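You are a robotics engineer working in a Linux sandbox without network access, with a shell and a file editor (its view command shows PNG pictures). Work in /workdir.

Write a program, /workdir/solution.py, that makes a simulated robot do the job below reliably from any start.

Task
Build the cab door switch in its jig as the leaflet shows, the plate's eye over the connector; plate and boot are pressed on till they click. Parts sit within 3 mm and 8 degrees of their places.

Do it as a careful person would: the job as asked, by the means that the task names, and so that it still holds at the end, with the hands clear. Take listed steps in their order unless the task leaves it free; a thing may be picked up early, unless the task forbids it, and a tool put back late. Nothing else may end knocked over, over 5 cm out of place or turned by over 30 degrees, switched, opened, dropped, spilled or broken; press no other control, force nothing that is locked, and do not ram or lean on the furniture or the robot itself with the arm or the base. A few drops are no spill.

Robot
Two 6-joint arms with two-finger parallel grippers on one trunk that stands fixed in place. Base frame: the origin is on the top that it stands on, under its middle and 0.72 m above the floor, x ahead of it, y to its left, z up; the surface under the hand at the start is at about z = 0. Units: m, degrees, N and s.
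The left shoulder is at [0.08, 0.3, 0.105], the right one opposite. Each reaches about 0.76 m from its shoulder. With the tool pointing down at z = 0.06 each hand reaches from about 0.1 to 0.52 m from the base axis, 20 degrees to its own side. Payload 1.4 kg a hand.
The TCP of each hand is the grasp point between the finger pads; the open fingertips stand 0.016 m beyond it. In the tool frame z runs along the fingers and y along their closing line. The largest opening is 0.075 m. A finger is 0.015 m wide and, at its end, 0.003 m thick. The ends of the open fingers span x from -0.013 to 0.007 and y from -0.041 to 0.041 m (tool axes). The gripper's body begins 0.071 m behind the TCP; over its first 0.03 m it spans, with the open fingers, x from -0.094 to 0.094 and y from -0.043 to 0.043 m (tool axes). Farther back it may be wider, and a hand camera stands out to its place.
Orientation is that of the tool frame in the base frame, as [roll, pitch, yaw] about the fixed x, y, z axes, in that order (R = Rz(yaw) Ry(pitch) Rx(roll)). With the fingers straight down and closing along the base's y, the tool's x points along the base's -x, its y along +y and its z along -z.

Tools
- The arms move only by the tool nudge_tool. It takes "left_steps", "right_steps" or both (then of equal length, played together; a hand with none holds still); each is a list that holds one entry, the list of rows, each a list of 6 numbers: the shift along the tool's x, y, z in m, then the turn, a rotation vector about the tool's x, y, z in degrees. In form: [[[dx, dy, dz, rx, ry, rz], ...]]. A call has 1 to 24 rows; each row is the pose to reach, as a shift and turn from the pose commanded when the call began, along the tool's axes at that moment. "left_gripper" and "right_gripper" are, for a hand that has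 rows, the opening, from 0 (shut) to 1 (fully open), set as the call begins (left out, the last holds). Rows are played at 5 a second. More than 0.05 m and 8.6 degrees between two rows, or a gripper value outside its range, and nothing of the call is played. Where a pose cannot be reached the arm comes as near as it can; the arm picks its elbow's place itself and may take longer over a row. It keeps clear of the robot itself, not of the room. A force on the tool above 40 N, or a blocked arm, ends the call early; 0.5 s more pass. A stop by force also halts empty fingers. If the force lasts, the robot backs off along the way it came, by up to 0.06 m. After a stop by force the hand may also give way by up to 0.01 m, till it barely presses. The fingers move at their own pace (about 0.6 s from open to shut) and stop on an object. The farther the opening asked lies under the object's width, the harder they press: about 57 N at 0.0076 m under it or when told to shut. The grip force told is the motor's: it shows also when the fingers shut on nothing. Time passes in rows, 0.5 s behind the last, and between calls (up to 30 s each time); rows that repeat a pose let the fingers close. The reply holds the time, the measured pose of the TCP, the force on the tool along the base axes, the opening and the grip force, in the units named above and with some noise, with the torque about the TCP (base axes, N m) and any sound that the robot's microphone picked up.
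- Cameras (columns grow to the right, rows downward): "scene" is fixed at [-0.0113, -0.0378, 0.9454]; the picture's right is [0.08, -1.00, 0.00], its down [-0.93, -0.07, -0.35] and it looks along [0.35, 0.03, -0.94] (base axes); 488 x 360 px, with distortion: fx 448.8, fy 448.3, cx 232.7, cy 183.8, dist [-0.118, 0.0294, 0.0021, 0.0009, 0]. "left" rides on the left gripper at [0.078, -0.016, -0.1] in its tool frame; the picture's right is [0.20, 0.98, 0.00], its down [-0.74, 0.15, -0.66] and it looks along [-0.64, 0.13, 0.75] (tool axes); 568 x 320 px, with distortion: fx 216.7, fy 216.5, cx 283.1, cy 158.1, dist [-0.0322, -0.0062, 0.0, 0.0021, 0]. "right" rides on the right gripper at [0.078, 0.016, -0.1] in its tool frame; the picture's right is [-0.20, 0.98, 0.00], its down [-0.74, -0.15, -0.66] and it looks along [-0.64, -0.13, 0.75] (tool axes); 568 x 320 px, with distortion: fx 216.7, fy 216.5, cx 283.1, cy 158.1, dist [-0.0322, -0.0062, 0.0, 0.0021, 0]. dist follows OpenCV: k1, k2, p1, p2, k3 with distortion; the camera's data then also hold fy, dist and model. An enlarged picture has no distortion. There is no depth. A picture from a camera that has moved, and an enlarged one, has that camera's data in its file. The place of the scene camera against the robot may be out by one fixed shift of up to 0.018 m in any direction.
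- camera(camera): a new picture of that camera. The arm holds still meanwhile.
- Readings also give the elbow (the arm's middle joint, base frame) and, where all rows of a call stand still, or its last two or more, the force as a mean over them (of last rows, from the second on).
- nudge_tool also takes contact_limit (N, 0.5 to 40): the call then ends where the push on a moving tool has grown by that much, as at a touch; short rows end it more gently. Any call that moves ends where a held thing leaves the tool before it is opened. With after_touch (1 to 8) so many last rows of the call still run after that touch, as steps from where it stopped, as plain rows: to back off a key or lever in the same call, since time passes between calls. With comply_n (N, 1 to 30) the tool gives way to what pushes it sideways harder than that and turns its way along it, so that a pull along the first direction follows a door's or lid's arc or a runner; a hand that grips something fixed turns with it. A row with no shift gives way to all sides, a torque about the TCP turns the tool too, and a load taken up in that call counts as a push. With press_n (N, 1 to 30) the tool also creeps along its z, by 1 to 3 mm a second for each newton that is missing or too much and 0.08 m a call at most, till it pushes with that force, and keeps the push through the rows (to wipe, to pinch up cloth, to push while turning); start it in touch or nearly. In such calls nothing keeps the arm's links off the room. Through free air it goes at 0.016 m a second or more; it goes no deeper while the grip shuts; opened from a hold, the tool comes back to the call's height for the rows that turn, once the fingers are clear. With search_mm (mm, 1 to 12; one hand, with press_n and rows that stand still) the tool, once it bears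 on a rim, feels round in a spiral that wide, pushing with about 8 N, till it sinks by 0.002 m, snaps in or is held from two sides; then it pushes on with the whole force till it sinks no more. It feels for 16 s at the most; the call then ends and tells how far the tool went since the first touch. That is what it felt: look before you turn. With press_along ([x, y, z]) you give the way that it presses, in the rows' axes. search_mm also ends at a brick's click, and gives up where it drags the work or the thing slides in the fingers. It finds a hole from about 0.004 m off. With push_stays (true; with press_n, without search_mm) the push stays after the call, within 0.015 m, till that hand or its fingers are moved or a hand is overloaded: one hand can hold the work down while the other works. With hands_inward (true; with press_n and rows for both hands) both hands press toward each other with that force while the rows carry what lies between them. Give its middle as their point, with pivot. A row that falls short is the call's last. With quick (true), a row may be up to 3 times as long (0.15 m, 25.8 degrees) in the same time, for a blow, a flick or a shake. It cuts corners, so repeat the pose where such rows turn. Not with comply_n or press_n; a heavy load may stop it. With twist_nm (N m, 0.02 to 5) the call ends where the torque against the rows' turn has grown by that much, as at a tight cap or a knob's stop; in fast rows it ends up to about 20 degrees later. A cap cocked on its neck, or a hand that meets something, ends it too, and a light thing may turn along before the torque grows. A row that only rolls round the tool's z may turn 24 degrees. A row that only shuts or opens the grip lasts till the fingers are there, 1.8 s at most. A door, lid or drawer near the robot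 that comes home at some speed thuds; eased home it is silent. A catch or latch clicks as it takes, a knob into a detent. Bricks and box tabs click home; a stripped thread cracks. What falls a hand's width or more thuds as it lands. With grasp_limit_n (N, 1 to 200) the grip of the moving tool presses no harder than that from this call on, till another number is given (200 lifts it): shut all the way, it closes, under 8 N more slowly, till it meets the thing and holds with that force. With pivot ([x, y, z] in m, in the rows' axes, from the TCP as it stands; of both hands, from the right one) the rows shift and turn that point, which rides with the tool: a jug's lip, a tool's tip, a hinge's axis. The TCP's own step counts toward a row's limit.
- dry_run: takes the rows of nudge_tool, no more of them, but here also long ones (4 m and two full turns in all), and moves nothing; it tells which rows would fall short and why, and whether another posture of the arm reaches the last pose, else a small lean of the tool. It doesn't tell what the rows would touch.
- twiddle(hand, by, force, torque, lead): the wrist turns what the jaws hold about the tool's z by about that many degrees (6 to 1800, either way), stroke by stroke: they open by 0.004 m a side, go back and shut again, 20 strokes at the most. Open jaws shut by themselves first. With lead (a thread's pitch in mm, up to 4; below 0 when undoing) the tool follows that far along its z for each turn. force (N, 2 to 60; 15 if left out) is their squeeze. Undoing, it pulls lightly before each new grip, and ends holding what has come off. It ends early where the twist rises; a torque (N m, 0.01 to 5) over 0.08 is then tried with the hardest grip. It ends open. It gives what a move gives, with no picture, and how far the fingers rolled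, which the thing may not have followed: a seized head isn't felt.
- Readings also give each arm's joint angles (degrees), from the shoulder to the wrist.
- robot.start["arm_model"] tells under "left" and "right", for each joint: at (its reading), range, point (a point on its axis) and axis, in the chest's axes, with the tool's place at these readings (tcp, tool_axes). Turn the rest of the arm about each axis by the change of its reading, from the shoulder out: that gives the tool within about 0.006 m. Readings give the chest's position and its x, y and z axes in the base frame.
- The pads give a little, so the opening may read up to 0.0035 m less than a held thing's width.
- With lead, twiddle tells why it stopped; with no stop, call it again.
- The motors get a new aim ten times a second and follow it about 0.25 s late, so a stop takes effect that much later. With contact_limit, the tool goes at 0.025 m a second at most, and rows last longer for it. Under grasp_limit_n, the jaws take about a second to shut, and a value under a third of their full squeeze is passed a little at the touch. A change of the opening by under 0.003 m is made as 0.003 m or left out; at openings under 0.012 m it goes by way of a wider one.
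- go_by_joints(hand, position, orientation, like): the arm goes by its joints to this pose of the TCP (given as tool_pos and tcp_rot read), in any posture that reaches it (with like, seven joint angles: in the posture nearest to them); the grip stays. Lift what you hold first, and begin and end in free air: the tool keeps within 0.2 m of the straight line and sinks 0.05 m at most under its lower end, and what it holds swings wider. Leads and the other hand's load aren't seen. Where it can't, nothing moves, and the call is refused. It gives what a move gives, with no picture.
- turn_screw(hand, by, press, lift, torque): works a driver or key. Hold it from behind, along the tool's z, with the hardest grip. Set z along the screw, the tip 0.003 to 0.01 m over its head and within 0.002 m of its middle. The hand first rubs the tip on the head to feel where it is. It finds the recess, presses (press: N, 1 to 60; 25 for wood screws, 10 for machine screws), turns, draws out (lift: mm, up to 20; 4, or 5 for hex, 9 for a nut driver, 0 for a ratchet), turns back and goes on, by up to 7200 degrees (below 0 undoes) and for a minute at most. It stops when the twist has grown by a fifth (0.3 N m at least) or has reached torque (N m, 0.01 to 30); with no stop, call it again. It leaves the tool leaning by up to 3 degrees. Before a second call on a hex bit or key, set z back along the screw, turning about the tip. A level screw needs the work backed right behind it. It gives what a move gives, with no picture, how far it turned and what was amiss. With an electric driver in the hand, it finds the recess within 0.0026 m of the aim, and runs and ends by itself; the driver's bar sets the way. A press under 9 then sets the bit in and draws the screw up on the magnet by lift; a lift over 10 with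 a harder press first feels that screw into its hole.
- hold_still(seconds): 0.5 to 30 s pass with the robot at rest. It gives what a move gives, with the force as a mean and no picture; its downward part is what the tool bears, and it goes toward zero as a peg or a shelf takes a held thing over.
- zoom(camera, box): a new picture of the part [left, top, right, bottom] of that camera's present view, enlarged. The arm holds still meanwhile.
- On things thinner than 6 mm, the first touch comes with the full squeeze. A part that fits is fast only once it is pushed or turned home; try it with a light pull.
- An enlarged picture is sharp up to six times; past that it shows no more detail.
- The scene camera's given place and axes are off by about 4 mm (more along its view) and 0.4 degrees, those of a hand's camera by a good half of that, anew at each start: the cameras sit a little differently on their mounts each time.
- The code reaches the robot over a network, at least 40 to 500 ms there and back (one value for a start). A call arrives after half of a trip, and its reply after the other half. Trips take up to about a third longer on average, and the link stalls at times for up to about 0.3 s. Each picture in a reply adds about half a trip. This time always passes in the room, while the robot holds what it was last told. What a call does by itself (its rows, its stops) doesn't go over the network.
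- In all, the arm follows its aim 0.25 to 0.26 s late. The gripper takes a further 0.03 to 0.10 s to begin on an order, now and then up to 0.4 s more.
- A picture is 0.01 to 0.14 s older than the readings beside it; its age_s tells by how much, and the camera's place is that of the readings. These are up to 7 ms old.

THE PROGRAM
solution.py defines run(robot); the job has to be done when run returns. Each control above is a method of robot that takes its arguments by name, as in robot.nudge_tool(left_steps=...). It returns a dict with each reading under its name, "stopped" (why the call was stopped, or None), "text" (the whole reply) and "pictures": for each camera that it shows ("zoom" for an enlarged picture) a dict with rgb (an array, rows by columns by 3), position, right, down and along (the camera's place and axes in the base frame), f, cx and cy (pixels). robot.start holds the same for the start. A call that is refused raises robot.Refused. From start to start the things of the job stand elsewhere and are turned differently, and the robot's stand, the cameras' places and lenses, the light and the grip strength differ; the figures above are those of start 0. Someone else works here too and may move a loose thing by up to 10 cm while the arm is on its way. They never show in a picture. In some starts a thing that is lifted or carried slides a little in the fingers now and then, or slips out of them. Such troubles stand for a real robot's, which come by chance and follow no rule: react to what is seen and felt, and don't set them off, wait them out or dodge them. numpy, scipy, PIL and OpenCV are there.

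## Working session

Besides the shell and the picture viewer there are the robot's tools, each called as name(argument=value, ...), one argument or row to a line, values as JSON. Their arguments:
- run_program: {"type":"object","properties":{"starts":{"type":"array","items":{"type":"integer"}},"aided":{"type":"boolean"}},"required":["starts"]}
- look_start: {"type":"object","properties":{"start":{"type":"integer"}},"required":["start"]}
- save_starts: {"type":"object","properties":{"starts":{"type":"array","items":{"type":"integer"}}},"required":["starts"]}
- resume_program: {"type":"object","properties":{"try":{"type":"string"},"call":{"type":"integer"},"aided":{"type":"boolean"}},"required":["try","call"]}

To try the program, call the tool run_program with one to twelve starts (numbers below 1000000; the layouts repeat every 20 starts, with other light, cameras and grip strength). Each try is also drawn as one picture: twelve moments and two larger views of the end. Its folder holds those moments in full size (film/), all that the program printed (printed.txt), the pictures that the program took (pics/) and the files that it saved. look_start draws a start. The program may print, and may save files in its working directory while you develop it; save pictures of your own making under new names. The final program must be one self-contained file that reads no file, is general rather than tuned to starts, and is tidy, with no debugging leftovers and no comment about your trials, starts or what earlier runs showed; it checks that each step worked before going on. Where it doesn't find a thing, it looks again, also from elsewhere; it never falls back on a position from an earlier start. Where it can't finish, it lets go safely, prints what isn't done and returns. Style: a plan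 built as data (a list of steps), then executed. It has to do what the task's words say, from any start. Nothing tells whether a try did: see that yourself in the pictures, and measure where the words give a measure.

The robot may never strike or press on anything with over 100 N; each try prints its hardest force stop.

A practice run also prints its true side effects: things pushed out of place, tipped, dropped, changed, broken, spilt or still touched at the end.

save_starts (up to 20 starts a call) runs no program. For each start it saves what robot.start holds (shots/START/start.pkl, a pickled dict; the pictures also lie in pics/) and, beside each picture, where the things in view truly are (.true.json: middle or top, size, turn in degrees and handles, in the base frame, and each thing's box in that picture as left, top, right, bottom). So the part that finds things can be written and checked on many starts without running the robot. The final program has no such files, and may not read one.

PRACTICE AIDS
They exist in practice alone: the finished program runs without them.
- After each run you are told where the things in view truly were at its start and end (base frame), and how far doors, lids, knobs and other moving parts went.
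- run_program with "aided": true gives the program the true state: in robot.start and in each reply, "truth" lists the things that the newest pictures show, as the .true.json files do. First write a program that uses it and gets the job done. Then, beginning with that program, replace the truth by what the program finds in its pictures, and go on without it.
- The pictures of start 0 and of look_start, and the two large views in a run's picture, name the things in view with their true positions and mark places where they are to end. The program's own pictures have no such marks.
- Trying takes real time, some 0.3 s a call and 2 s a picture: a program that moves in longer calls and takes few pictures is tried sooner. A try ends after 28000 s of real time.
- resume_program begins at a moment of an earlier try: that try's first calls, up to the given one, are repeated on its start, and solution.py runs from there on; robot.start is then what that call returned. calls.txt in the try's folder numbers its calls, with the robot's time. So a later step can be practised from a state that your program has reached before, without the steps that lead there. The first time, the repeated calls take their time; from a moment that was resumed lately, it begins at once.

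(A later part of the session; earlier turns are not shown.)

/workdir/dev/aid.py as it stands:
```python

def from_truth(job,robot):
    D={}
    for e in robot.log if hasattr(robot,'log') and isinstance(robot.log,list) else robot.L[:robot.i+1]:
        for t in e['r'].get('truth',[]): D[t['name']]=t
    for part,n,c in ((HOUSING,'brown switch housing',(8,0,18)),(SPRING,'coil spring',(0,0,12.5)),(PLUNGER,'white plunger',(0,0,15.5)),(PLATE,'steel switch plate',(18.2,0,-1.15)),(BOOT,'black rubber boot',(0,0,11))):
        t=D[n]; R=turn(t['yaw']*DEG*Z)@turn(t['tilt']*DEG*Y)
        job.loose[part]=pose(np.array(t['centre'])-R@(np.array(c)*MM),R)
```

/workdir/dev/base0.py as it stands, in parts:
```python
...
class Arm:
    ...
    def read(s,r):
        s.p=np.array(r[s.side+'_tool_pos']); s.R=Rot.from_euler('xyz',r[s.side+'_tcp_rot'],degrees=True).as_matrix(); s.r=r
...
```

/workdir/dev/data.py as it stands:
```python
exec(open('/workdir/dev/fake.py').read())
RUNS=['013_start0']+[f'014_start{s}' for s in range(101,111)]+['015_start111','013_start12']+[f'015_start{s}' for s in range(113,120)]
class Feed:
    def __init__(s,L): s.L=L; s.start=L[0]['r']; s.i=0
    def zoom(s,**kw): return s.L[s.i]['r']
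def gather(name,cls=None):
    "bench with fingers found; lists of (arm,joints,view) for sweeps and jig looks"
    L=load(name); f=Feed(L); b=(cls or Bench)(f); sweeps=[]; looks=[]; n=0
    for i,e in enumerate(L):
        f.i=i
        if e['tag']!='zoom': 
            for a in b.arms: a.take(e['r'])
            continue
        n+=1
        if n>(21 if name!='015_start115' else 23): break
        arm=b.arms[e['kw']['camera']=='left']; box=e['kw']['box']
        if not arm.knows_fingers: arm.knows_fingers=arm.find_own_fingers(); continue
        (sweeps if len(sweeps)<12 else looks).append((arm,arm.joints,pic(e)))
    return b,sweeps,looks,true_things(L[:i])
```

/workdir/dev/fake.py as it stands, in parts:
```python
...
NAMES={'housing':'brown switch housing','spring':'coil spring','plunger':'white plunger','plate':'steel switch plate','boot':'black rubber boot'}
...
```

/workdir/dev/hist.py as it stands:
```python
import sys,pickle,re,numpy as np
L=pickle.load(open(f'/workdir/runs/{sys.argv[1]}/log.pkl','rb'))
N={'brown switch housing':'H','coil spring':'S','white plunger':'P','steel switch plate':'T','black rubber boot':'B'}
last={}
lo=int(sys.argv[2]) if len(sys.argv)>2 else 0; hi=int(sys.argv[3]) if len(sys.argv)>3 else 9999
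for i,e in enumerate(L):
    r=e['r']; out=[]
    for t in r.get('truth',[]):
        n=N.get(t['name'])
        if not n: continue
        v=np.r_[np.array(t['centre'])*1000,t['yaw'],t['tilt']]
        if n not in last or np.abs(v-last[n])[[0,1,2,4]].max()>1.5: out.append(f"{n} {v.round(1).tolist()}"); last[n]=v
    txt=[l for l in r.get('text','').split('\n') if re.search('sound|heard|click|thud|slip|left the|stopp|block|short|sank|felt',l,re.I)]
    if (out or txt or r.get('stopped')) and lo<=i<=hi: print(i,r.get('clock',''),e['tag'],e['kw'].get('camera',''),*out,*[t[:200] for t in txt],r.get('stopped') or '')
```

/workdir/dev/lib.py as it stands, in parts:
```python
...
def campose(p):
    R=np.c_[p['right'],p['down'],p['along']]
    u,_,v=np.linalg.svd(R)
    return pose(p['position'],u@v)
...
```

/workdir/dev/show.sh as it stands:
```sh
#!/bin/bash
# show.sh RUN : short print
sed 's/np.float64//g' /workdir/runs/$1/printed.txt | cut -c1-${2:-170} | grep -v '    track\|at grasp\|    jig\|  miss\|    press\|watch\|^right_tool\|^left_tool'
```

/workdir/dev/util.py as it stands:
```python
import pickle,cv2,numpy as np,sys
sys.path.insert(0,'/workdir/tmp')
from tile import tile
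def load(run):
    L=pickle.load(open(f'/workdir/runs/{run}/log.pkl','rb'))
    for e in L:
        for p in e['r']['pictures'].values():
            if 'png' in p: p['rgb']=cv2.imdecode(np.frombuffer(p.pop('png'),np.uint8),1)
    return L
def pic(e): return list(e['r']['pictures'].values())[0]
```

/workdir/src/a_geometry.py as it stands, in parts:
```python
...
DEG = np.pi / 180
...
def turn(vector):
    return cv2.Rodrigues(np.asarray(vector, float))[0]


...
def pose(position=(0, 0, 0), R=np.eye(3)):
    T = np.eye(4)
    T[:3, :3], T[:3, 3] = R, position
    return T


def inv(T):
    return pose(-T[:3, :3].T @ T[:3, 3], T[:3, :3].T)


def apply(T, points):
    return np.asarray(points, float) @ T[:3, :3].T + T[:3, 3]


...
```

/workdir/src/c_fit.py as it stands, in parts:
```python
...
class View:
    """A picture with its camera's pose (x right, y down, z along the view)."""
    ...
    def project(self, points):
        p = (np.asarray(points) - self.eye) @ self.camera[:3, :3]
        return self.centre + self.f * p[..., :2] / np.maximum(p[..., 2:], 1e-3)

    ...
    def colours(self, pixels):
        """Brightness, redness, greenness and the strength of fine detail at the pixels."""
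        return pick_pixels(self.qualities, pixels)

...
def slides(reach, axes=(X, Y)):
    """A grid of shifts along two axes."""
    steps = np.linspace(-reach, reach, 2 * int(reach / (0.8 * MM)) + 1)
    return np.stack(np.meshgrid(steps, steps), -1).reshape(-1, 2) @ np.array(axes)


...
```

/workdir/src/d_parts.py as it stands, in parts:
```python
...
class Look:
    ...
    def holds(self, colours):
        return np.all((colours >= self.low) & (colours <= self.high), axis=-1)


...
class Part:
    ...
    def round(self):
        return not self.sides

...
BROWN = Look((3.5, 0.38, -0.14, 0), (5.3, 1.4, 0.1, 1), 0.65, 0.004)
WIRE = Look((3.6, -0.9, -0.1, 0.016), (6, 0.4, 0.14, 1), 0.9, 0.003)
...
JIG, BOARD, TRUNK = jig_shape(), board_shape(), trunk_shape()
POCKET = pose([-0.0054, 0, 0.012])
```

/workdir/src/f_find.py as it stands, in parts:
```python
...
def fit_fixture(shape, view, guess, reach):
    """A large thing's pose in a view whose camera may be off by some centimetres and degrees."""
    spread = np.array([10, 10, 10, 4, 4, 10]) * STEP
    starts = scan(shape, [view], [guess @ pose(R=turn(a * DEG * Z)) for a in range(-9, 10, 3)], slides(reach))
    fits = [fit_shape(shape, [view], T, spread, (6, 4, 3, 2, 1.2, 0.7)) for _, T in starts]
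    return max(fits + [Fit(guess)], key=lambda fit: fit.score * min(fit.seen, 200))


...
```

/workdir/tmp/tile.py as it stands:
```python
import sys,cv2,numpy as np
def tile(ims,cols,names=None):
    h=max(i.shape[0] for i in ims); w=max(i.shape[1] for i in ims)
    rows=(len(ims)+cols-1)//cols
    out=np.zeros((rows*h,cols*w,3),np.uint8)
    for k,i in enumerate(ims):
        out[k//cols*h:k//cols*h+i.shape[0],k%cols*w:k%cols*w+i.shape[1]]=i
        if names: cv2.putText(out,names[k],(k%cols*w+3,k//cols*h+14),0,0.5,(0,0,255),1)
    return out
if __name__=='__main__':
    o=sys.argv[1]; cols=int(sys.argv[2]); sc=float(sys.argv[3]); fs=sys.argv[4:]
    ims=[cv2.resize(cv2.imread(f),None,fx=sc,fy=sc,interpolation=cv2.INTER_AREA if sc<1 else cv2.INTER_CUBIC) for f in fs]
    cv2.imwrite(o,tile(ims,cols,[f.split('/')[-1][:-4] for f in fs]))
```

```bash
cd /workdir; cat dev/lib.py | head -60; bash dev/show.sh 016_start102 200 | head -90
```

```text
import glob,sys
sys.path.insert(0,'/workdir/dev')
from util import *
for f in sorted(glob.glob('/workdir/src/[a-y]_*.py')):
    exec(compile(open(f).read(),f,'exec'))
def campose(p):
    R=np.c_[p['right'],p['down'],p['along']]
    u,_,v=np.linalg.svd(R)
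    return pose(p['position'],u@v)
def toolpose(r,side):
    return pose(r[side+'_tool_pos'],Rotation.from_euler('xyz',r[side+'_tcp_rot'],degrees=True).as_matrix())
def draw(view,items,sc=1,crop=None):
    im=cv2.resize(view.rgb[:,:,::-1],None,fx=sc,fy=sc,interpolation=cv2.INTER_CUBIC)
    for k,(shape,T) in enumerate(items):
        _,_,px,n=view.edges_of(shape,T)
        for p in px: cv2.circle(im,tuple(int(round(c*16)) for c in (p+0.5)*sc-0.5),10,[(0,0,255),(255,0,255),(0,255,255),(0,255,0),(255,255,0),(0,128,255)][k%6],-1,cv2.LINE_AA,4)
    return im
def straight(p):
    p=dict(p)
    if 'dist' in p:
        K=np.array([[p['f'],0,p['cx']],[0,p.get('fy',p['f']),p['cy']],[0,0,1]]); K2=K.copy(); K2[1,1]=p['f']
        p['rgb']=cv2.undistort(np.ascontiguousarray(p['rgb']),K,np.array(p['dist'],float),None,K2)
    return p
def truth(s):
    import json
    D={}
    for f in glob.glob(f'/workdir/shots/{s}/pics/*.true.json'):
        j=json.load(open(f))
        if isinstance(j,dict): j=[v for v in j.values() if isinstance(v,list)][0] if any(isinstance(v,list) for v in j.values()) else []
        for t in j:
            if isinstance(t,dict): D.setdefault(t['name'],t)
    return D
np.set_printoptions(suppress=True,linewidth=200)
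find the jig 0.0 0.0
measure the arms against the jig 39.9 25.5
find the parts 60.5 78.0
  candidates housing [((0.66), [194.0, 219.0, 1.0], 0), ((0.47), [195.0, 219.0, 2.0], 1)]
  candidates spring [((0.88), [292.0, -95.0, -2.0], 1), ((0.39), [236.0, 13.0, 9.0], 89)]
  candidates plunger [((0.79), [241.0, -111.0, 1.0], 2), ((0.38), [260.0, 252.0, -1.0], 2)]
  candidates plate [((0.64), [324.0, 228.0, 8.0], 13), ((0.38), [249.0, 61.0, 12.0], 6)]
  candidates boot [((0.72), [175.0, -206.0, -2.0], 3)]
put the housing into the pocket 60.5 78.0
  examine housing [((0.69), [194.0, 218.0, -0.0], 0, -130), ((0.51), [194.0, 218.0, -0.0], 0, 140)]
  examine housing [((0.76), [194.0, 218.0, -1.0], 1, -129), ((0.68), [195.0, 218.0, 35.0], 179, -130)]
grasp housing left 0.17 [195. 218.  39.] tilt 1 head -130
  opening 27.3 32.2
  fit housing 0.63 423 [(0.63), (0.63)] [-0.5 -0.6  0.9  1.3  0.6  0.7]
  fit housing 0.64 431 [(0.64), (0.64)] [ 0.1 -0.2 -0.1 -1.4  0.1 -0.1]
  fit housing 0.64 431 [(0.64), (0.64)] [ 0.  -0.1 -0.2 -0.1  0.  -0.2]
  dipped [ 0.   0.6 -6.7  0.5  0.6  0.1] [-0.3  0.7 -1.3]
  lowered [-0.5 -0.2  1.2  0.3 -0.3 -0.3] [ 0.9 -0.4  0.1]
  fit housing 0.7 461 [(0.7), (0.7)] [-0.5 -0.8  0.5 -0.6  0.5 -0.8]
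sits housing [-0.5 -0.8  0.5 -0.6  0.5 -0.8] False
put the spring into the bore 135.9 150.5
  examine spring [((0.74), [293.0, -95.0, -2.0], 1, 0), ((0.36), [281.0, -94.0, 7.0], 91, -179)]
  examine spring [((0.85), [292.0, -94.0, -2.0], 1, 0), ((0.24), [281.0, -94.0, 7.0], 91, -179)]
grasp spring right 0.06 [292. -94.  30.] tilt 0 head 45
  opening 13.3 13.0
  fit spring 0.66 82 [0.66, 0.48] [ 1.1  1.5  1.9 -0.6  1.   0. ]
  fit spring 0.69 78 [0.69, 0.49] [ 0.2 -0.2  0.1 -0.1  0.8  0. ]
  dipped [-0.9 -1.3 -5.4 -0.9  1.1 -0. ] [ 0.1 -0.1  0.3]
  lowered [ 0.7 -0.1  1.2  0.1  0.1  0. ] [1.  1.5 1.7]
  fit spring 0.44 34 [0.0, 0.0] [0.2 0.3 5.5 0.1 0.3 0. ]
sits spring [0.2 0.3 5.5 0.1 0.3 0. ] False
put the plunger on the spring 199.9 186.4
  examine plunger [((0.81), [241.0, -110.0, -1.0], 1, 0), ((0.32), [238.0, -117.0, 8.0], 98, -110)]
  examine plunger [((0.85), [241.0, -110.0, -1.0], 1, 0), ((0.25), [238.0, -117.0, 8.0], 98, -110)]
grasp plunger right 0.06 [ 241. -109.   34.] tilt 0 head 45
  opening 10.9 13.8
  fit plunger 0.66 161 [0.66, 0.59] [ 1.   0.9  0.3 -0.6  0.6 -0. ]
  fit plunger 0.6 158 [0.6, 0.54] [-0.  -0.   0.2  0.3 -0.3 -0. ]
  dipped [-0.1 -1.5 -5.8 -0.7  0.2 -0. ] [-1.  -0.4 -0.7]
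  lowered [ 0.1 -0.2 -0.4 -0.1  0.2 -0.2] [0.1 0.8 1.6]
  fit plunger 0.86 113 [0.75, 0.75] [-0.3  0.2  1.1  0.2 -0.6  0. ]
sits plunger [-0.3  0.2  1.1  0.2 -0.6  0. ] False
put the plate on, its eye over the connector 242.3 232.7
  examine plate [((0.7), [321.0, 227.0, 11.0], 12, -37), ((0.66), [321.0, 226.0, 10.0], 168, -36)]
  examine plate [((0.79), [321.0, 228.0, 12.0], 12, -37), ((0.71), [322.0, 228.0, 13.0], 168, -37)]
grasp plate left 0.07 [321. 228.  21.] tilt 0 head -37
  opening 33.5 43.3
  fit plate 0.78 502 [0.78, 0.78] [-0.1 -0.5  2.4 -0.6  0.2  0.2]
  fit plate 0.73 474 [0.73, 0.73] [-0.   0.2  0.1 -0.2 -0.  -0. ]
  fit plate 0.76 471 [0.76, 0.76] [-0.  -0.1 -0.   0.   0.1 -0. ]
  fit plate 0.73 473 [0.73, 0.73] [-0.  -0.1 -0.1  0.   0.3  0.1]
  dipped [ 0.   1.7 -7.2  1.2  1.3  0.3] [-0.2  0.3 -0.9]
  lowered [ 0.1 -0.6  2.1  0.1 -0.1 -0.2] [1.7 0.  0.4]
  lowered [-0.  -0.3  1.7 -0.2 -0.3 -0.1] [0.9 0.6 4. ]
  fit plate 0.84 585 [0.79, 0.83] [ 0.2  0.1  0.7 -0.   0.  -0.4]
sits plate [ 0.2  0.1  0.7 -0.   0.  -0.4] True
press the plate till it clicks 278.6 304.4
put the boot on 278.6 304.4
  examine boot [((0.75), [175.0, -205.0, -1.0], 2, 0), ((0.4), [180.0, -212.0, 10.0], 105, -55)]
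  examine boot [((0.81), [176.0, -204.0, -0.0], 2, 0), ((0.45), [174.0, -213.0, 10.0], 105, -103)]
grasp boot right 0.16 [ 176. -204.   20.] tilt 0 head 0
  opening 19.8 16.6
  fit boot 0.49 142 [0.49, 0.17] [-1.2  0.   1.3 -1.6  1.5 -0. ]
  fit boot 0.46 148 [0.46, 0.0] [-0.6  0.2  0.4  0.5  0.2  0. ]
  dipped [-0.7 -1.2 -6.  -0.5  0.6 -0. ] [-1.  -1.8 -1.2]
  lowered [-0.8  0.6  2.8  0.3 -0.  -0. ] [0.6 0.8 0.6]
  lowered [ 0.8 -0.4  0.2  0.2  0.1 -0.1] [-0.1 -0.3  2.1]
  fit boot 0.64 310 [0.57, 0.54] [ 0.5 -0.1  2.2 -0.9  0.6 -0. ]
sits boot [ 0.5 -0.1  2.2 -0.9  0.6 -0. ] False
press the boot till it clicks 361.1 350.0
  touch [-0.1  0.6  4.6  0.3 -0.2 -0.2] [0.7 0.7 4.9]
  fit boot 0.62 310 [0.54, 0.49] [ 0.3  0.2  1.  -0.2 -0.2 -0. ]
pressed boot [ 0.3  0.2  1.  -0.2 -0.2 -0. ] True
take the hands away 374.6 350.0
The switch is built.
calls 219 pics 92 cpu 51 True
```

```bash
cd /workdir; cat dev/util.py | head -40; cat > tmp/s1.py <<'E'
exec(open('/workdir/dev/lib.py').read())
import pickle
ims=[];names=[]
for name in ['016_start102','016_start110','016_start116']:
    L=load(name)
    # find zoom pairs after a gripper opening near the jig
    idx=[i for i,e in enumerate(L) if e['tag']=='zoom' and i>1 and L[i-1]['tag']=='zoom' and L[i-1]['kw']['camera']!=e['kw']['camera'] and L[i-2]['tag']=='nudge_tool' and any(k.endswith('gripper') for k in L[i-3]['kw']) and 'grasp_limit_n' in L[i-3]['kw']]
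    print(name,idx)
    i=idx[1]
    for j in (i-1,i):
        ims.append(pic(L[j])['rgb'][:,:,::-1]); names.append(f'{name[-3:]} {j}')
cv2.imwrite('/workdir/tmp/a.png',tile(ims,2,names))
E
python3 tmp/s1.py
```

```text
import pickle,cv2,numpy as np,sys
sys.path.insert(0,'/workdir/tmp')
from tile import tile
def load(run):
    L=pickle.load(open(f'/workdir/runs/{run}/log.pkl','rb'))
    for e in L:
        for p in e['r']['pictures'].values():
            if 'png' in p: p['rgb']=cv2.imdecode(np.frombuffer(p.pop('png'),np.uint8),1)
    return L
def pic(e): return list(e['r']['pictures'].values())[0]
016_start102 [73, 104, 132, 174, 205]
016_start110 [98, 133, 172, 213, 242]
016_start116 [71, 106, 134, 170, 202]
```

View /workdir/tmp/a.png

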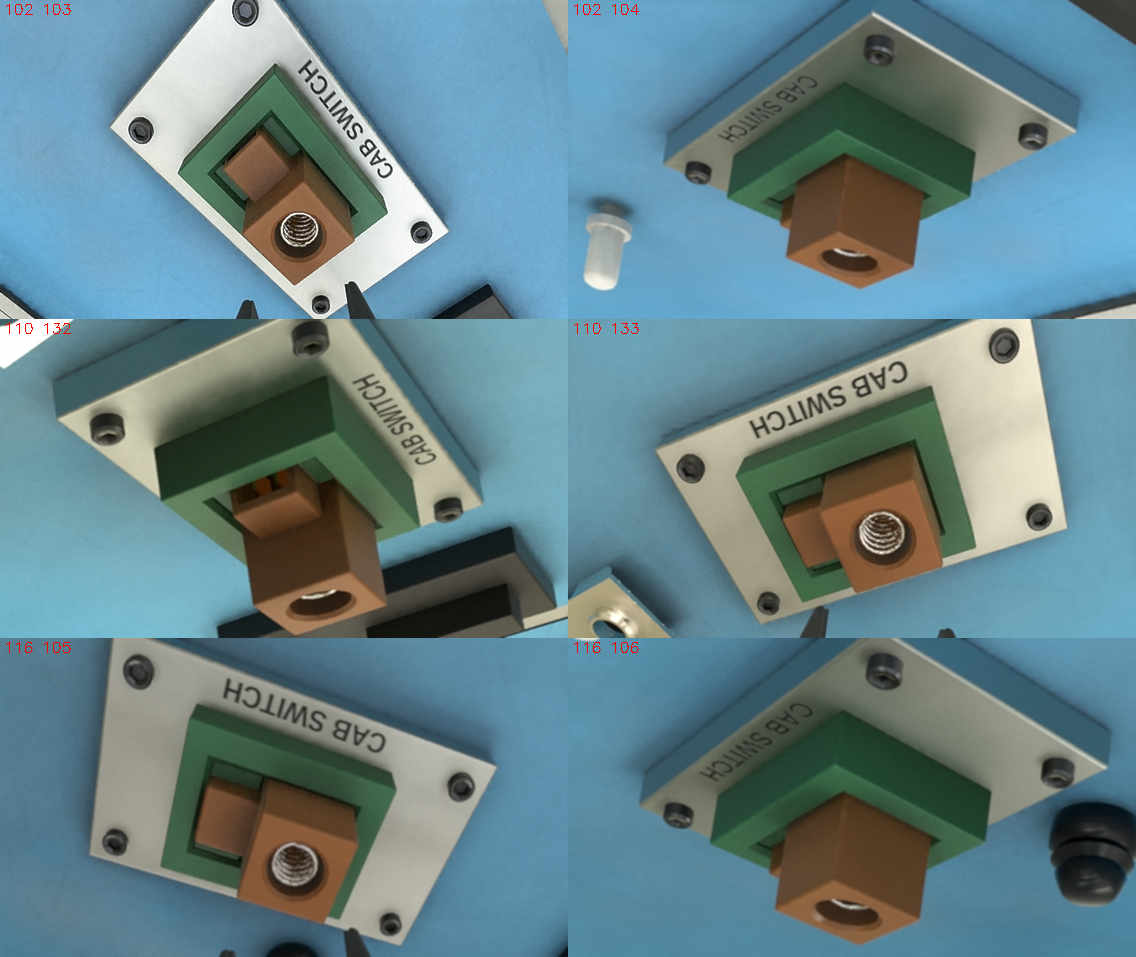

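```bash
cd /workdir; python3 dev/hist.py 016_start104 | cut -c1-200 | head -70; bash dev/show.sh 016_start104 150 | grep -v '  fit\|examine\|lowered\|dipped' | head -70
```

```text
0 0.0 start  H [113.0, -131.0, 18.0, 14.0, 0.0] S [304.0, -171.0, 13.0, 99.0, 0.0] P [366.0, -250.0, 15.0, 76.0, 0.0] T [191.0, -80.0, 6.0, 119.0, 12.0] B [265.0, -116.0, 11.0, -80.0, 0.0] 
55 134.3 nudge_tool  H [112.0, -130.0, 47.0, 14.0, 0.0] 
56 139.7 nudge_tool  H [320.0, -42.0, 66.0, -89.0, 1.0] 
57 141.5 nudge_tool  H [320.0, -39.0, 58.0, -90.0, 0.0] 
61 149.6 nudge_tool  H [320.0, -37.0, 49.0, -90.0, 2.0] 
62 151.6 nudge_tool  H [320.0, -38.0, 52.0, -90.0, 2.0] 
66 156.2 nudge_tool  H [320.0, -34.0, 52.0, -89.0, 2.0] 
67 158.2 nudge_tool  H [319.0, -36.0, 51.0, -90.0, 1.0] 
70 160.7 nudge_tool  H [318.0, -38.0, 39.0, -90.0, 1.0] 
71 162.1 nudge_tool  H [318.0, -38.0, 32.0, -89.0, 0.0] 
72 162.9 nudge_tool  H [318.0, -38.0, 30.0, -89.0, 0.0] 
80 178.7 nudge_tool  B [204.0, -155.0, 11.0, -72.0, 0.0] 
93 193.5 nudge_tool  S [303.0, -172.0, 40.0, 99.0, 0.0] 
94 197.2 nudge_tool  S [318.0, -31.0, 78.0, 125.0, 0.0] 
98 205.0 nudge_tool  S [319.0, -29.0, 69.0, 125.0, 3.0] 
101 207.6 nudge_tool  S [317.0, -30.0, 54.0, 125.0, 1.0] 
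102 208.8 nudge_tool  S [318.0, -29.0, 49.0, 125.0, 0.0] 
103 209.8 nudge_tool  S [318.0, -30.0, 31.0, 125.0, 0.0] 
121 236.7 nudge_tool  P [366.0, -249.0, 47.0, 76.0, 0.0] 
122 240.9 nudge_tool  P [320.0, -30.0, 80.0, 92.0, 1.0] 
126 249.1 nudge_tool  P [320.0, -31.0, 72.0, 92.0, 0.0] 
127 251.1 nudge_tool  P [320.0, -29.0, 73.0, 92.0, 0.0] 
132 257.8 nudge_tool  S [317.0, -30.0, 31.0, 125.0, 2.0] P [317.0, -31.0, 57.0, 92.0, 3.0] 
133 258.9 nudge_tool  S [318.0, -30.0, 31.0, 125.0, 0.0] P [318.0, -29.0, 53.0, 92.0, 1.0] 
151 289.1 nudge_tool  T [193.0, -77.0, 6.0, 120.0, 11.0] 
152 290.9 nudge_tool  T [191.0, -80.0, 34.0, 120.0, 12.0] 
153 295.0 nudge_tool  T [234.0, -57.0, 7.0, -176.0, 174.0] stopped in row 15 (right hand): the held thing left the tool; the commanded pose is now the measured one stopped in row 15 (right hand): the 
175 333.9 nudge_tool  T [233.0, -59.0, 34.0, -175.0, 174.0] 
176 356.5 nudge_tool  T [182.0, -2.0, 24.0, -119.0, 174.0] 
177 358.7 nudge_tool  T [184.0, -2.0, 7.0, -120.0, 173.0] 
193 382.6 nudge_tool  T [183.0, -2.0, 34.0, -120.0, 174.0] 
194 388.4 nudge_tool  T [327.0, -37.0, 76.0, -102.0, 86.0] 
195 392.6 nudge_tool  H [319.0, -37.0, 31.0, -90.0, 5.0] S [319.0, -30.0, 32.0, 125.0, 5.0] P [321.0, -29.0, 53.0, 93.0, 5.0] T [334.0, -33.0, 66.0, -102.0, 85.0] 
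196 394.7 nudge_tool  H [318.0, -38.0, 30.0, -90.0, 0.0] S [318.0, -30.0, 31.0, 125.0, 0.0] P [318.0, -30.0, 52.0, 93.0, 0.0] T [337.0, -26.0, 69.0, -102.0, 85.0] 
197 415.9 nudge_tool  T [252.0, 45.0, 44.0, -108.0, 154.0] 
198 419.7 nudge_tool  T [236.0, 71.0, 20.0, -90.0, 172.0] 
199 421.5 nudge_tool  T [236.0, 75.0, 8.0, -90.0, 171.0] 
200 422.7 nudge_tool  T [236.0, 75.0, 7.0, -90.0, 174.0] 
217 452.4 nudge_tool  T [235.0, 77.0, 34.0, -90.0, 173.0] 
218 474.1 nudge_tool  T [236.0, 77.0, 28.0, -60.0, 172.0] 
219 476.3 nudge_tool  T [235.0, 76.0, 7.0, -60.0, 173.0] 
235 499.4 nudge_tool  T [234.0, 77.0, 35.0, -60.0, 173.0] 
236 505.1 nudge_tool  T [304.0, -12.0, 121.0, -15.0, 111.0] 
237 507.3 nudge_tool  T [328.0, -41.0, 123.0, -34.0, 89.0] left hand out of reach, approached as far as the arm can: row 8 (row 8: joint 5 at its end (1 is at the shoulder); short by 0.003 m and 1.0 d
238 528.2 nudge_tool  T [226.0, -29.0, 7.0, -36.0, 174.0] stopped in row 24 (left hand): the held thing left the tool; the commanded pose is now the measured one stopped in row 24 (left hand): the hel
260 573.3 nudge_tool  T [226.0, -30.0, 35.0, -36.0, 173.0] 
261 596.0 nudge_tool  T [185.0, -2.0, 26.0, -120.0, 172.0] 
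262 598.2 nudge_tool  T [185.0, -1.0, 8.0, -120.0, 172.0] 
263 599.4 nudge_tool  T [185.0, -1.0, 7.0, -120.0, 174.0] 
278 621.1 nudge_tool  T [184.0, 0.0, 33.0, -119.0, 174.0] 
279 626.7 nudge_tool  T [330.0, -37.0, 76.0, -102.0, 87.0] 
280 630.9 nudge_tool  T [332.0, -40.0, 61.0, -103.0, 87.0] 
285 641.0 nudge_tool  T [336.0, -28.0, 68.0, -103.0, 86.0] 
288 667.1 nudge_tool  T [235.0, 71.0, 45.0, -36.0, 167.0] 
289 669.5 nudge_tool  T [229.0, 77.0, 25.0, -29.0, 171.0] 
290 671.3 nudge_tool  T [230.0, 80.0, 13.0, -29.0, 171.0] 
291 672.5 nudge_tool  T [232.0, 78.0, 7.0, -29.0, 174.0] 
308 707.3 nudge_tool  T [232.0, 78.0, 36.0, -29.0, 173.0] 
309 729.3 nudge_tool  T [236.0, 72.0, 7.0, -62.0, 173.0] stopped in row 10 (left hand): the held thing left the tool; the commanded pose is now the measured one stopped in row 10 (left hand): the held
328 763.2 nudge_tool  T [236.0, 73.0, 35.0, -63.0, 173.0] 
329 785.7 nudge_tool  T [211.0, 3.0, 27.0, -60.0, 172.0] 
330 787.9 nudge_tool  T [210.0, 4.0, 8.0, -60.0, 172.0] 
331 789.1 nudge_tool  T [210.0, 4.0, 7.0, -60.0, 174.0] 
346 811.5 nudge_tool  T [210.0, 6.0, 35.0, -61.0, 175.0] 
347 817.1 nudge_tool  T [298.0, -26.0, 121.0, -13.0, 111.0] 
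348 819.3 nudge_tool  T [326.0, -42.0, 120.0, -30.0, 90.0] left hand out of reach, approached as far as the arm can: row 8 (row 8: joint 5 at its end (1 is at the shoulder); short by 0.003 m and 1.0 d
349 841.6 nudge_tool  T [239.0, -5.0, 67.0, -35.0, 158.0] 
350 845.0 nudge_tool  T [207.0, 2.0, 24.0, -60.0, 175.0] 
351 847.0 nudge_tool  T [208.0, 4.0, 7.0, -60.0, 174.0] 
367 871.3 nudge_tool  T [209.0, 5.0, 34.0, -60.0, 173.0] 
find the jig 0.0 0.0
measure the arms against the jig 40.9 26.4
find the parts 60.2 75.2
  candidates housing [((0.64), [112.0, -135.0, -1.0], 1), ((0.46), [111.0, -134.0, -2.0], 1)]
  candidates spring [((0.78), [311.0, -176.0, -1.0], 0), ((0.52), [291.0, -60.0, 6.0], 90)]
  candidates plunger [((0.8), [373.0, -254.0, -0.0], 1), ((0.29), [544.0, 182.0, -1.0], 3)]
  candidates plate [((0.74), [206.0, -96.0, 11.0], 12), ((0.39), [205.0, -95.0, 12.0], 8)]
  candidates boot [((0.84), [273.0, -117.0, -2.0], 3), ((0.25), [312.0, 104.0, 1.0], 4)]
put the housing into the pocket 60.2 75.2
grasp housing right 0.11 [ 111. -132.   40.] tilt 1 head -257
  opening 26.9 33.1
sits housing [-0.2 -0.1  0.2  0.4 -0.2  0.8] False
put the spring into the bore 169.0 147.0
grasp spring right 0.04 [ 313. -173.   28.] tilt 0 head 30
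  opening 12.9 11.6
sits spring [-0.3 -0.   5.5  0.2 -0.4  0. ] False
put the plunger on the spring 212.0 202.4
grasp plunger right 0.02 [ 372. -253.   35.] tilt 0 head 15
  opening 10.9 15.4
sits plunger [ 0.1  0.6  0.9 -0.6 -0.9 -0. ] False
put the plate on, its eye over the connector 262.3 246.4
grasp plate right 3.1 [205. -95.  19.] tilt 12 head -61
  opening 33.3 43.7
   !! right stopped in row 15 (right hand): the held thing left the tool; the commanded pose is now the measured one 
  the right hand was held up on its way
  candidates plate [((0.83), [252.0, -59.0, 10.0], 163), ((0.39), [304.0, -84.0, 14.0], 5)]
grasp plate right 3.32 [255. -56.  21.] tilt 12 head 4
  opening 33.6 43.5
set down plate 3.1 [199.  16.   9.] -120 172
grasp plate right 3.09 [198.  14.  23.] tilt 0 head 60
  opening 33.6 43.4
  the right hand was held up on its way
set down plate 3.1 [240.  93.   9.] -90 172
grasp plate left 3.08 [242.  91.  22.] tilt 1 head -90
  opening 33.6 43.3
set down plate 3.07 [231.  91.   9.] -60 172
grasp plate left 3.13 [232.  91.  21.] tilt 1 head -60
  opening 33.6 42.9
   !! left None row 8 (row 8: joint 5 at its end (1 is at the shoulder); short by 0.003 m and 1.0 degrees)
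  the left hand was held up on its way
set down plate 3.09 [181.  16.   9.] -60 172
   !! left stopped in row 24 (left hand): the held thing left the tool; the commanded pose is now the measured one 
  the left hand was held up on its way
  candidates plate [((0.78), [218.0, -20.0, 7.0], 174), ((0.55), [218.0, -18.0, 7.0], 7)]
grasp plate right 3.17 [217. -18.  23.] tilt 1 head -216
  opening 33.6 43.3
set down plate 3.1 [199.  16.   9.] -120 172
grasp plate right 3.1 [200.  16.  23.] tilt 1 head 60
  opening 33.6 43.5
  the plate has moved too far in the fingers
set down plate 3.14 [224.  84.   9.] -30 172
grasp plate left 3.07 [222.  86.  21.] tilt 0 head -29
  opening 33.6 43.4
set down plate 3.07 [231.  91.   9.] -60 172
   !! left stopped in row 10 (left hand): the held thing left the tool; the commanded pose is now the measured one 
  the plate has slipped out of the fingers
  candidates plate [((0.79), [234.0, 88.0, 8.0], 172), ((0.56), [233.0, 91.0, 11.0], 6)]
grasp plate left 3.71 [234.  87.  21.] tilt 3 head -62
  opening 33.6 42.8
set down plate 3.09 [206.  16.   9.] -60 172
grasp plate left 3.08 [207.  17.  23.] tilt 1 head -61
  opening 33.6 43.6
   !! left None row 8 (row 8: joint 5 at its end (1 is at the shoulder); short by 0.003 m and 1.0 degrees)
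  the left hand was held up on its way
set down plate 3.09 [206.  16.   9.] -60 172
grasp plate left 3.09 [206.  17.  22.] tilt 2 head -60
  opening 33.6 42.1
set down plate 3.09 [206.  16.   9.] -60 172
grasp plate left 3.09 [206.  15.  22.] tilt 1 head -60
  opening 33.6 43.1
```

```bash
cd /workdir; cat dev/ed.py; cat tmp/c1.py | head -40; cat > tmp/s2.py <<'E'
exec(open('/workdir/dev/fake.py').read())
import io,contextlib
for name in ['016_start102','016_start110','016_start116','016_start104']:
    L=load(name)
    idx=[i for i,e in enumerate(L) if e['tag']=='zoom' and i>1 and L[i-1]['tag']=='zoom' and L[i-1]['kw']['camera']!=e['kw']['camera'] and L[i-2]['tag']=='nudge_tool' and any(k.endswith('gripper') for k in L[i-3]['kw']) and 'grasp_limit_n' in L[i-3]['kw']]
    t=[t for t in L[0]['r']['truth'] if 'jig' in t['name']]
    H=[t for e in L[:idx[0]+1] for t in e['r'].get('truth',[]) if t['name']==NAMES['housing']][-1]
    guess=pose([H['centre'][0],H['centre'][1],0],turn(H['yaw']*DEG*Z))@pose([-0.0025,0,0])
    for i in idx[:2]:
        for j in (i-1,i):
            p=pic(L[j]); v=View(p,campose(p))
            f=fit_fixture(JIG,v,guess,0.04)
            top=f.pose@POCKET
            disc=slides(0.0065); disc=disc[np.linalg.norm(disc,axis=1)<0.0065]+0.030*Z
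            eye=apply(inv(top),v.eye)
            through=disc+(eye-disc)*(0.0358-0.030)/(eye[2]-0.030)
            pts=disc[np.linalg.norm(through[:,:2],axis=1)<0.008]
            c=v.colours(v.project(apply(top,pts)))
            print(name,j,round(f.score,2),len(pts),len(disc),*( [np.median(c,axis=0).round(3),WIRE.holds(c).mean().round(2),(c[:,3]>0.05).mean().round(2),BROWN.holds(c).mean().round(2)] if len(c) else []))
E
export OMP_NUM_THREADS=1 OPENBLAS_NUM_THREADS=1; timeout 500 python3 tmp/s2.py
```

```text
def sub(f,a,b):
    f='/workdir/src/'+f if '/' not in f else f
    s=open(f).read(); assert s.count(a)==1,(f,a[:60],s.count(a)); open(f,'w').write(s.replace(a,b))
def between(f,a,b,new):
    f='/workdir/src/'+f
    s=open(f).read(); assert s.count(a)==1,(f,a,s.count(a)); i=s.index(a); j=s.index(b,i) if b else len(s); open(f,'w').write(s[:i]+new+s[j:])
exec(open('/workdir/dev/data.py').read()); exec(open('/workdir/dev/aid.py').read())
import time
def jobof(name):
    b,sw,looks,D=pickle.load(open(f'/workdir/tmp/cal_{name}.pkl','rb'))
    j=Job.__new__(Job); j.__dict__.update(b.__dict__); j.clicked=set(); j.failed_grasps=[]; j.trail=np.zeros(3); j.aside=1; j.known_prospects={}; j.let_downs=[]; j.built={}; j.loose={}
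    j.boards=[(BOARD,b.board)]
    for a in j.arms: a.part=None; a.hold=np.eye(4)
    off=np.r_[(b.board[:2,3]-D['small kit board']['centre'][:2]),0]
    for part,n,c in ((HOUSING,'brown switch housing',(8,0,18)),(SPRING,'coil spring',(0,0,12.5)),(PLUNGER,'white plunger',(0,0,15.5)),(PLATE,'steel switch plate',(18.2,0,-1.15)),(BOOT,'black rubber boot',(0,0,11))):
        t=D[n]; R=turn(t['yaw']*DEG*Z)@turn(t['tilt']*DEG*Y)
        j.loose[part]=pose(np.array(t['centre'])+off-R@(np.array(c)*MM),R)
    return j
if __name__=='__main__':
  for name in RUNS[int(sys.argv[1]):int(sys.argv[2])]:
    j=jobof(name); t=time.time(); print(name,'bare',len(j.bare_spots()),round(time.time()-t,1),end=' ')
    for part in PARTS:
        t=time.time(); g=j.choose(part,j.loose[part],j.arms); pl=j.placing(g.arm,part,inv(g.tool)@g.place)[0]
        print(f"| {part.name[:3]} {g.arm.side[0]} {g.cost:.1f} ({pl:.1f}) t{angle(g.tool[:3,2],-Z)/DEG:.0f} o{(g.opening-part.width)*1000:.0f} {time.time()-t:.0f}s",end=' ')
        del j.loose[part]; j.built[part]=inv(j.jig)@j.seat(part,part.seat)
    print(flush=True)
016_start102 72 0.71 6 193 [3.821 0.807 0.008 0.127] 0.0 1.0 1.0
016_start102 73 0.72 180 193 [3.726 0.713 0.007 0.005] 0.03 0.02 0.98
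016_start102 103 0.69 180 193 [4.571 0.251 0.015 0.19 ] 0.74 1.0 0.3
016_start102 104 0.46 9 193 [ 4.624  0.554 -0.002  0.073] 0.0 0.67 1.0
016_start110 97 0.68 6 193 [4.082 0.613 0.015 0.085] 0.0 1.0 1.0
016_start110 98 0.73 177 193 [ 3.418  0.649 -0.024  0.009] 0.0 0.02 0.27
016_start110 132 0.67 6 193 [4.626 0.503 0.038 0.095] 0.17 1.0 0.83
016_start110 133 0.71 179 193 [4.707 0.293 0.018 0.11 ] 0.74 0.99 0.28
016_start116 70 0.7 176 193 [ 3.381  0.643 -0.05   0.009] 0.02 0.02 0.12
016_start116 71 0.63 6 193 [4.145 0.74  0.035 0.052] 0.0 0.67 1.0
016_start116 105 0.72 178 193 [4.674 0.183 0.005 0.061] 0.84 0.69 0.18
016_start116 106 0.53 11 193 [4.39  0.52  0.021 0.098] 0.18 1.0 0.82
016_start104 77 0.73 178 193 [ 3.294  0.53  -0.068  0.025] 0.0 0.0 0.01
016_start104 78 0.6 12 193 [3.949 0.891 0.032 0.078] 0.0 1.0 1.0
016_start104 105 0.67 184 193 [ 4.382  0.217 -0.008  0.132] 0.83 0.96 0.2
016_start104 106 0.57 10 193 [4.002 0.831 0.021 0.153] 0.0 1.0 1.0
```

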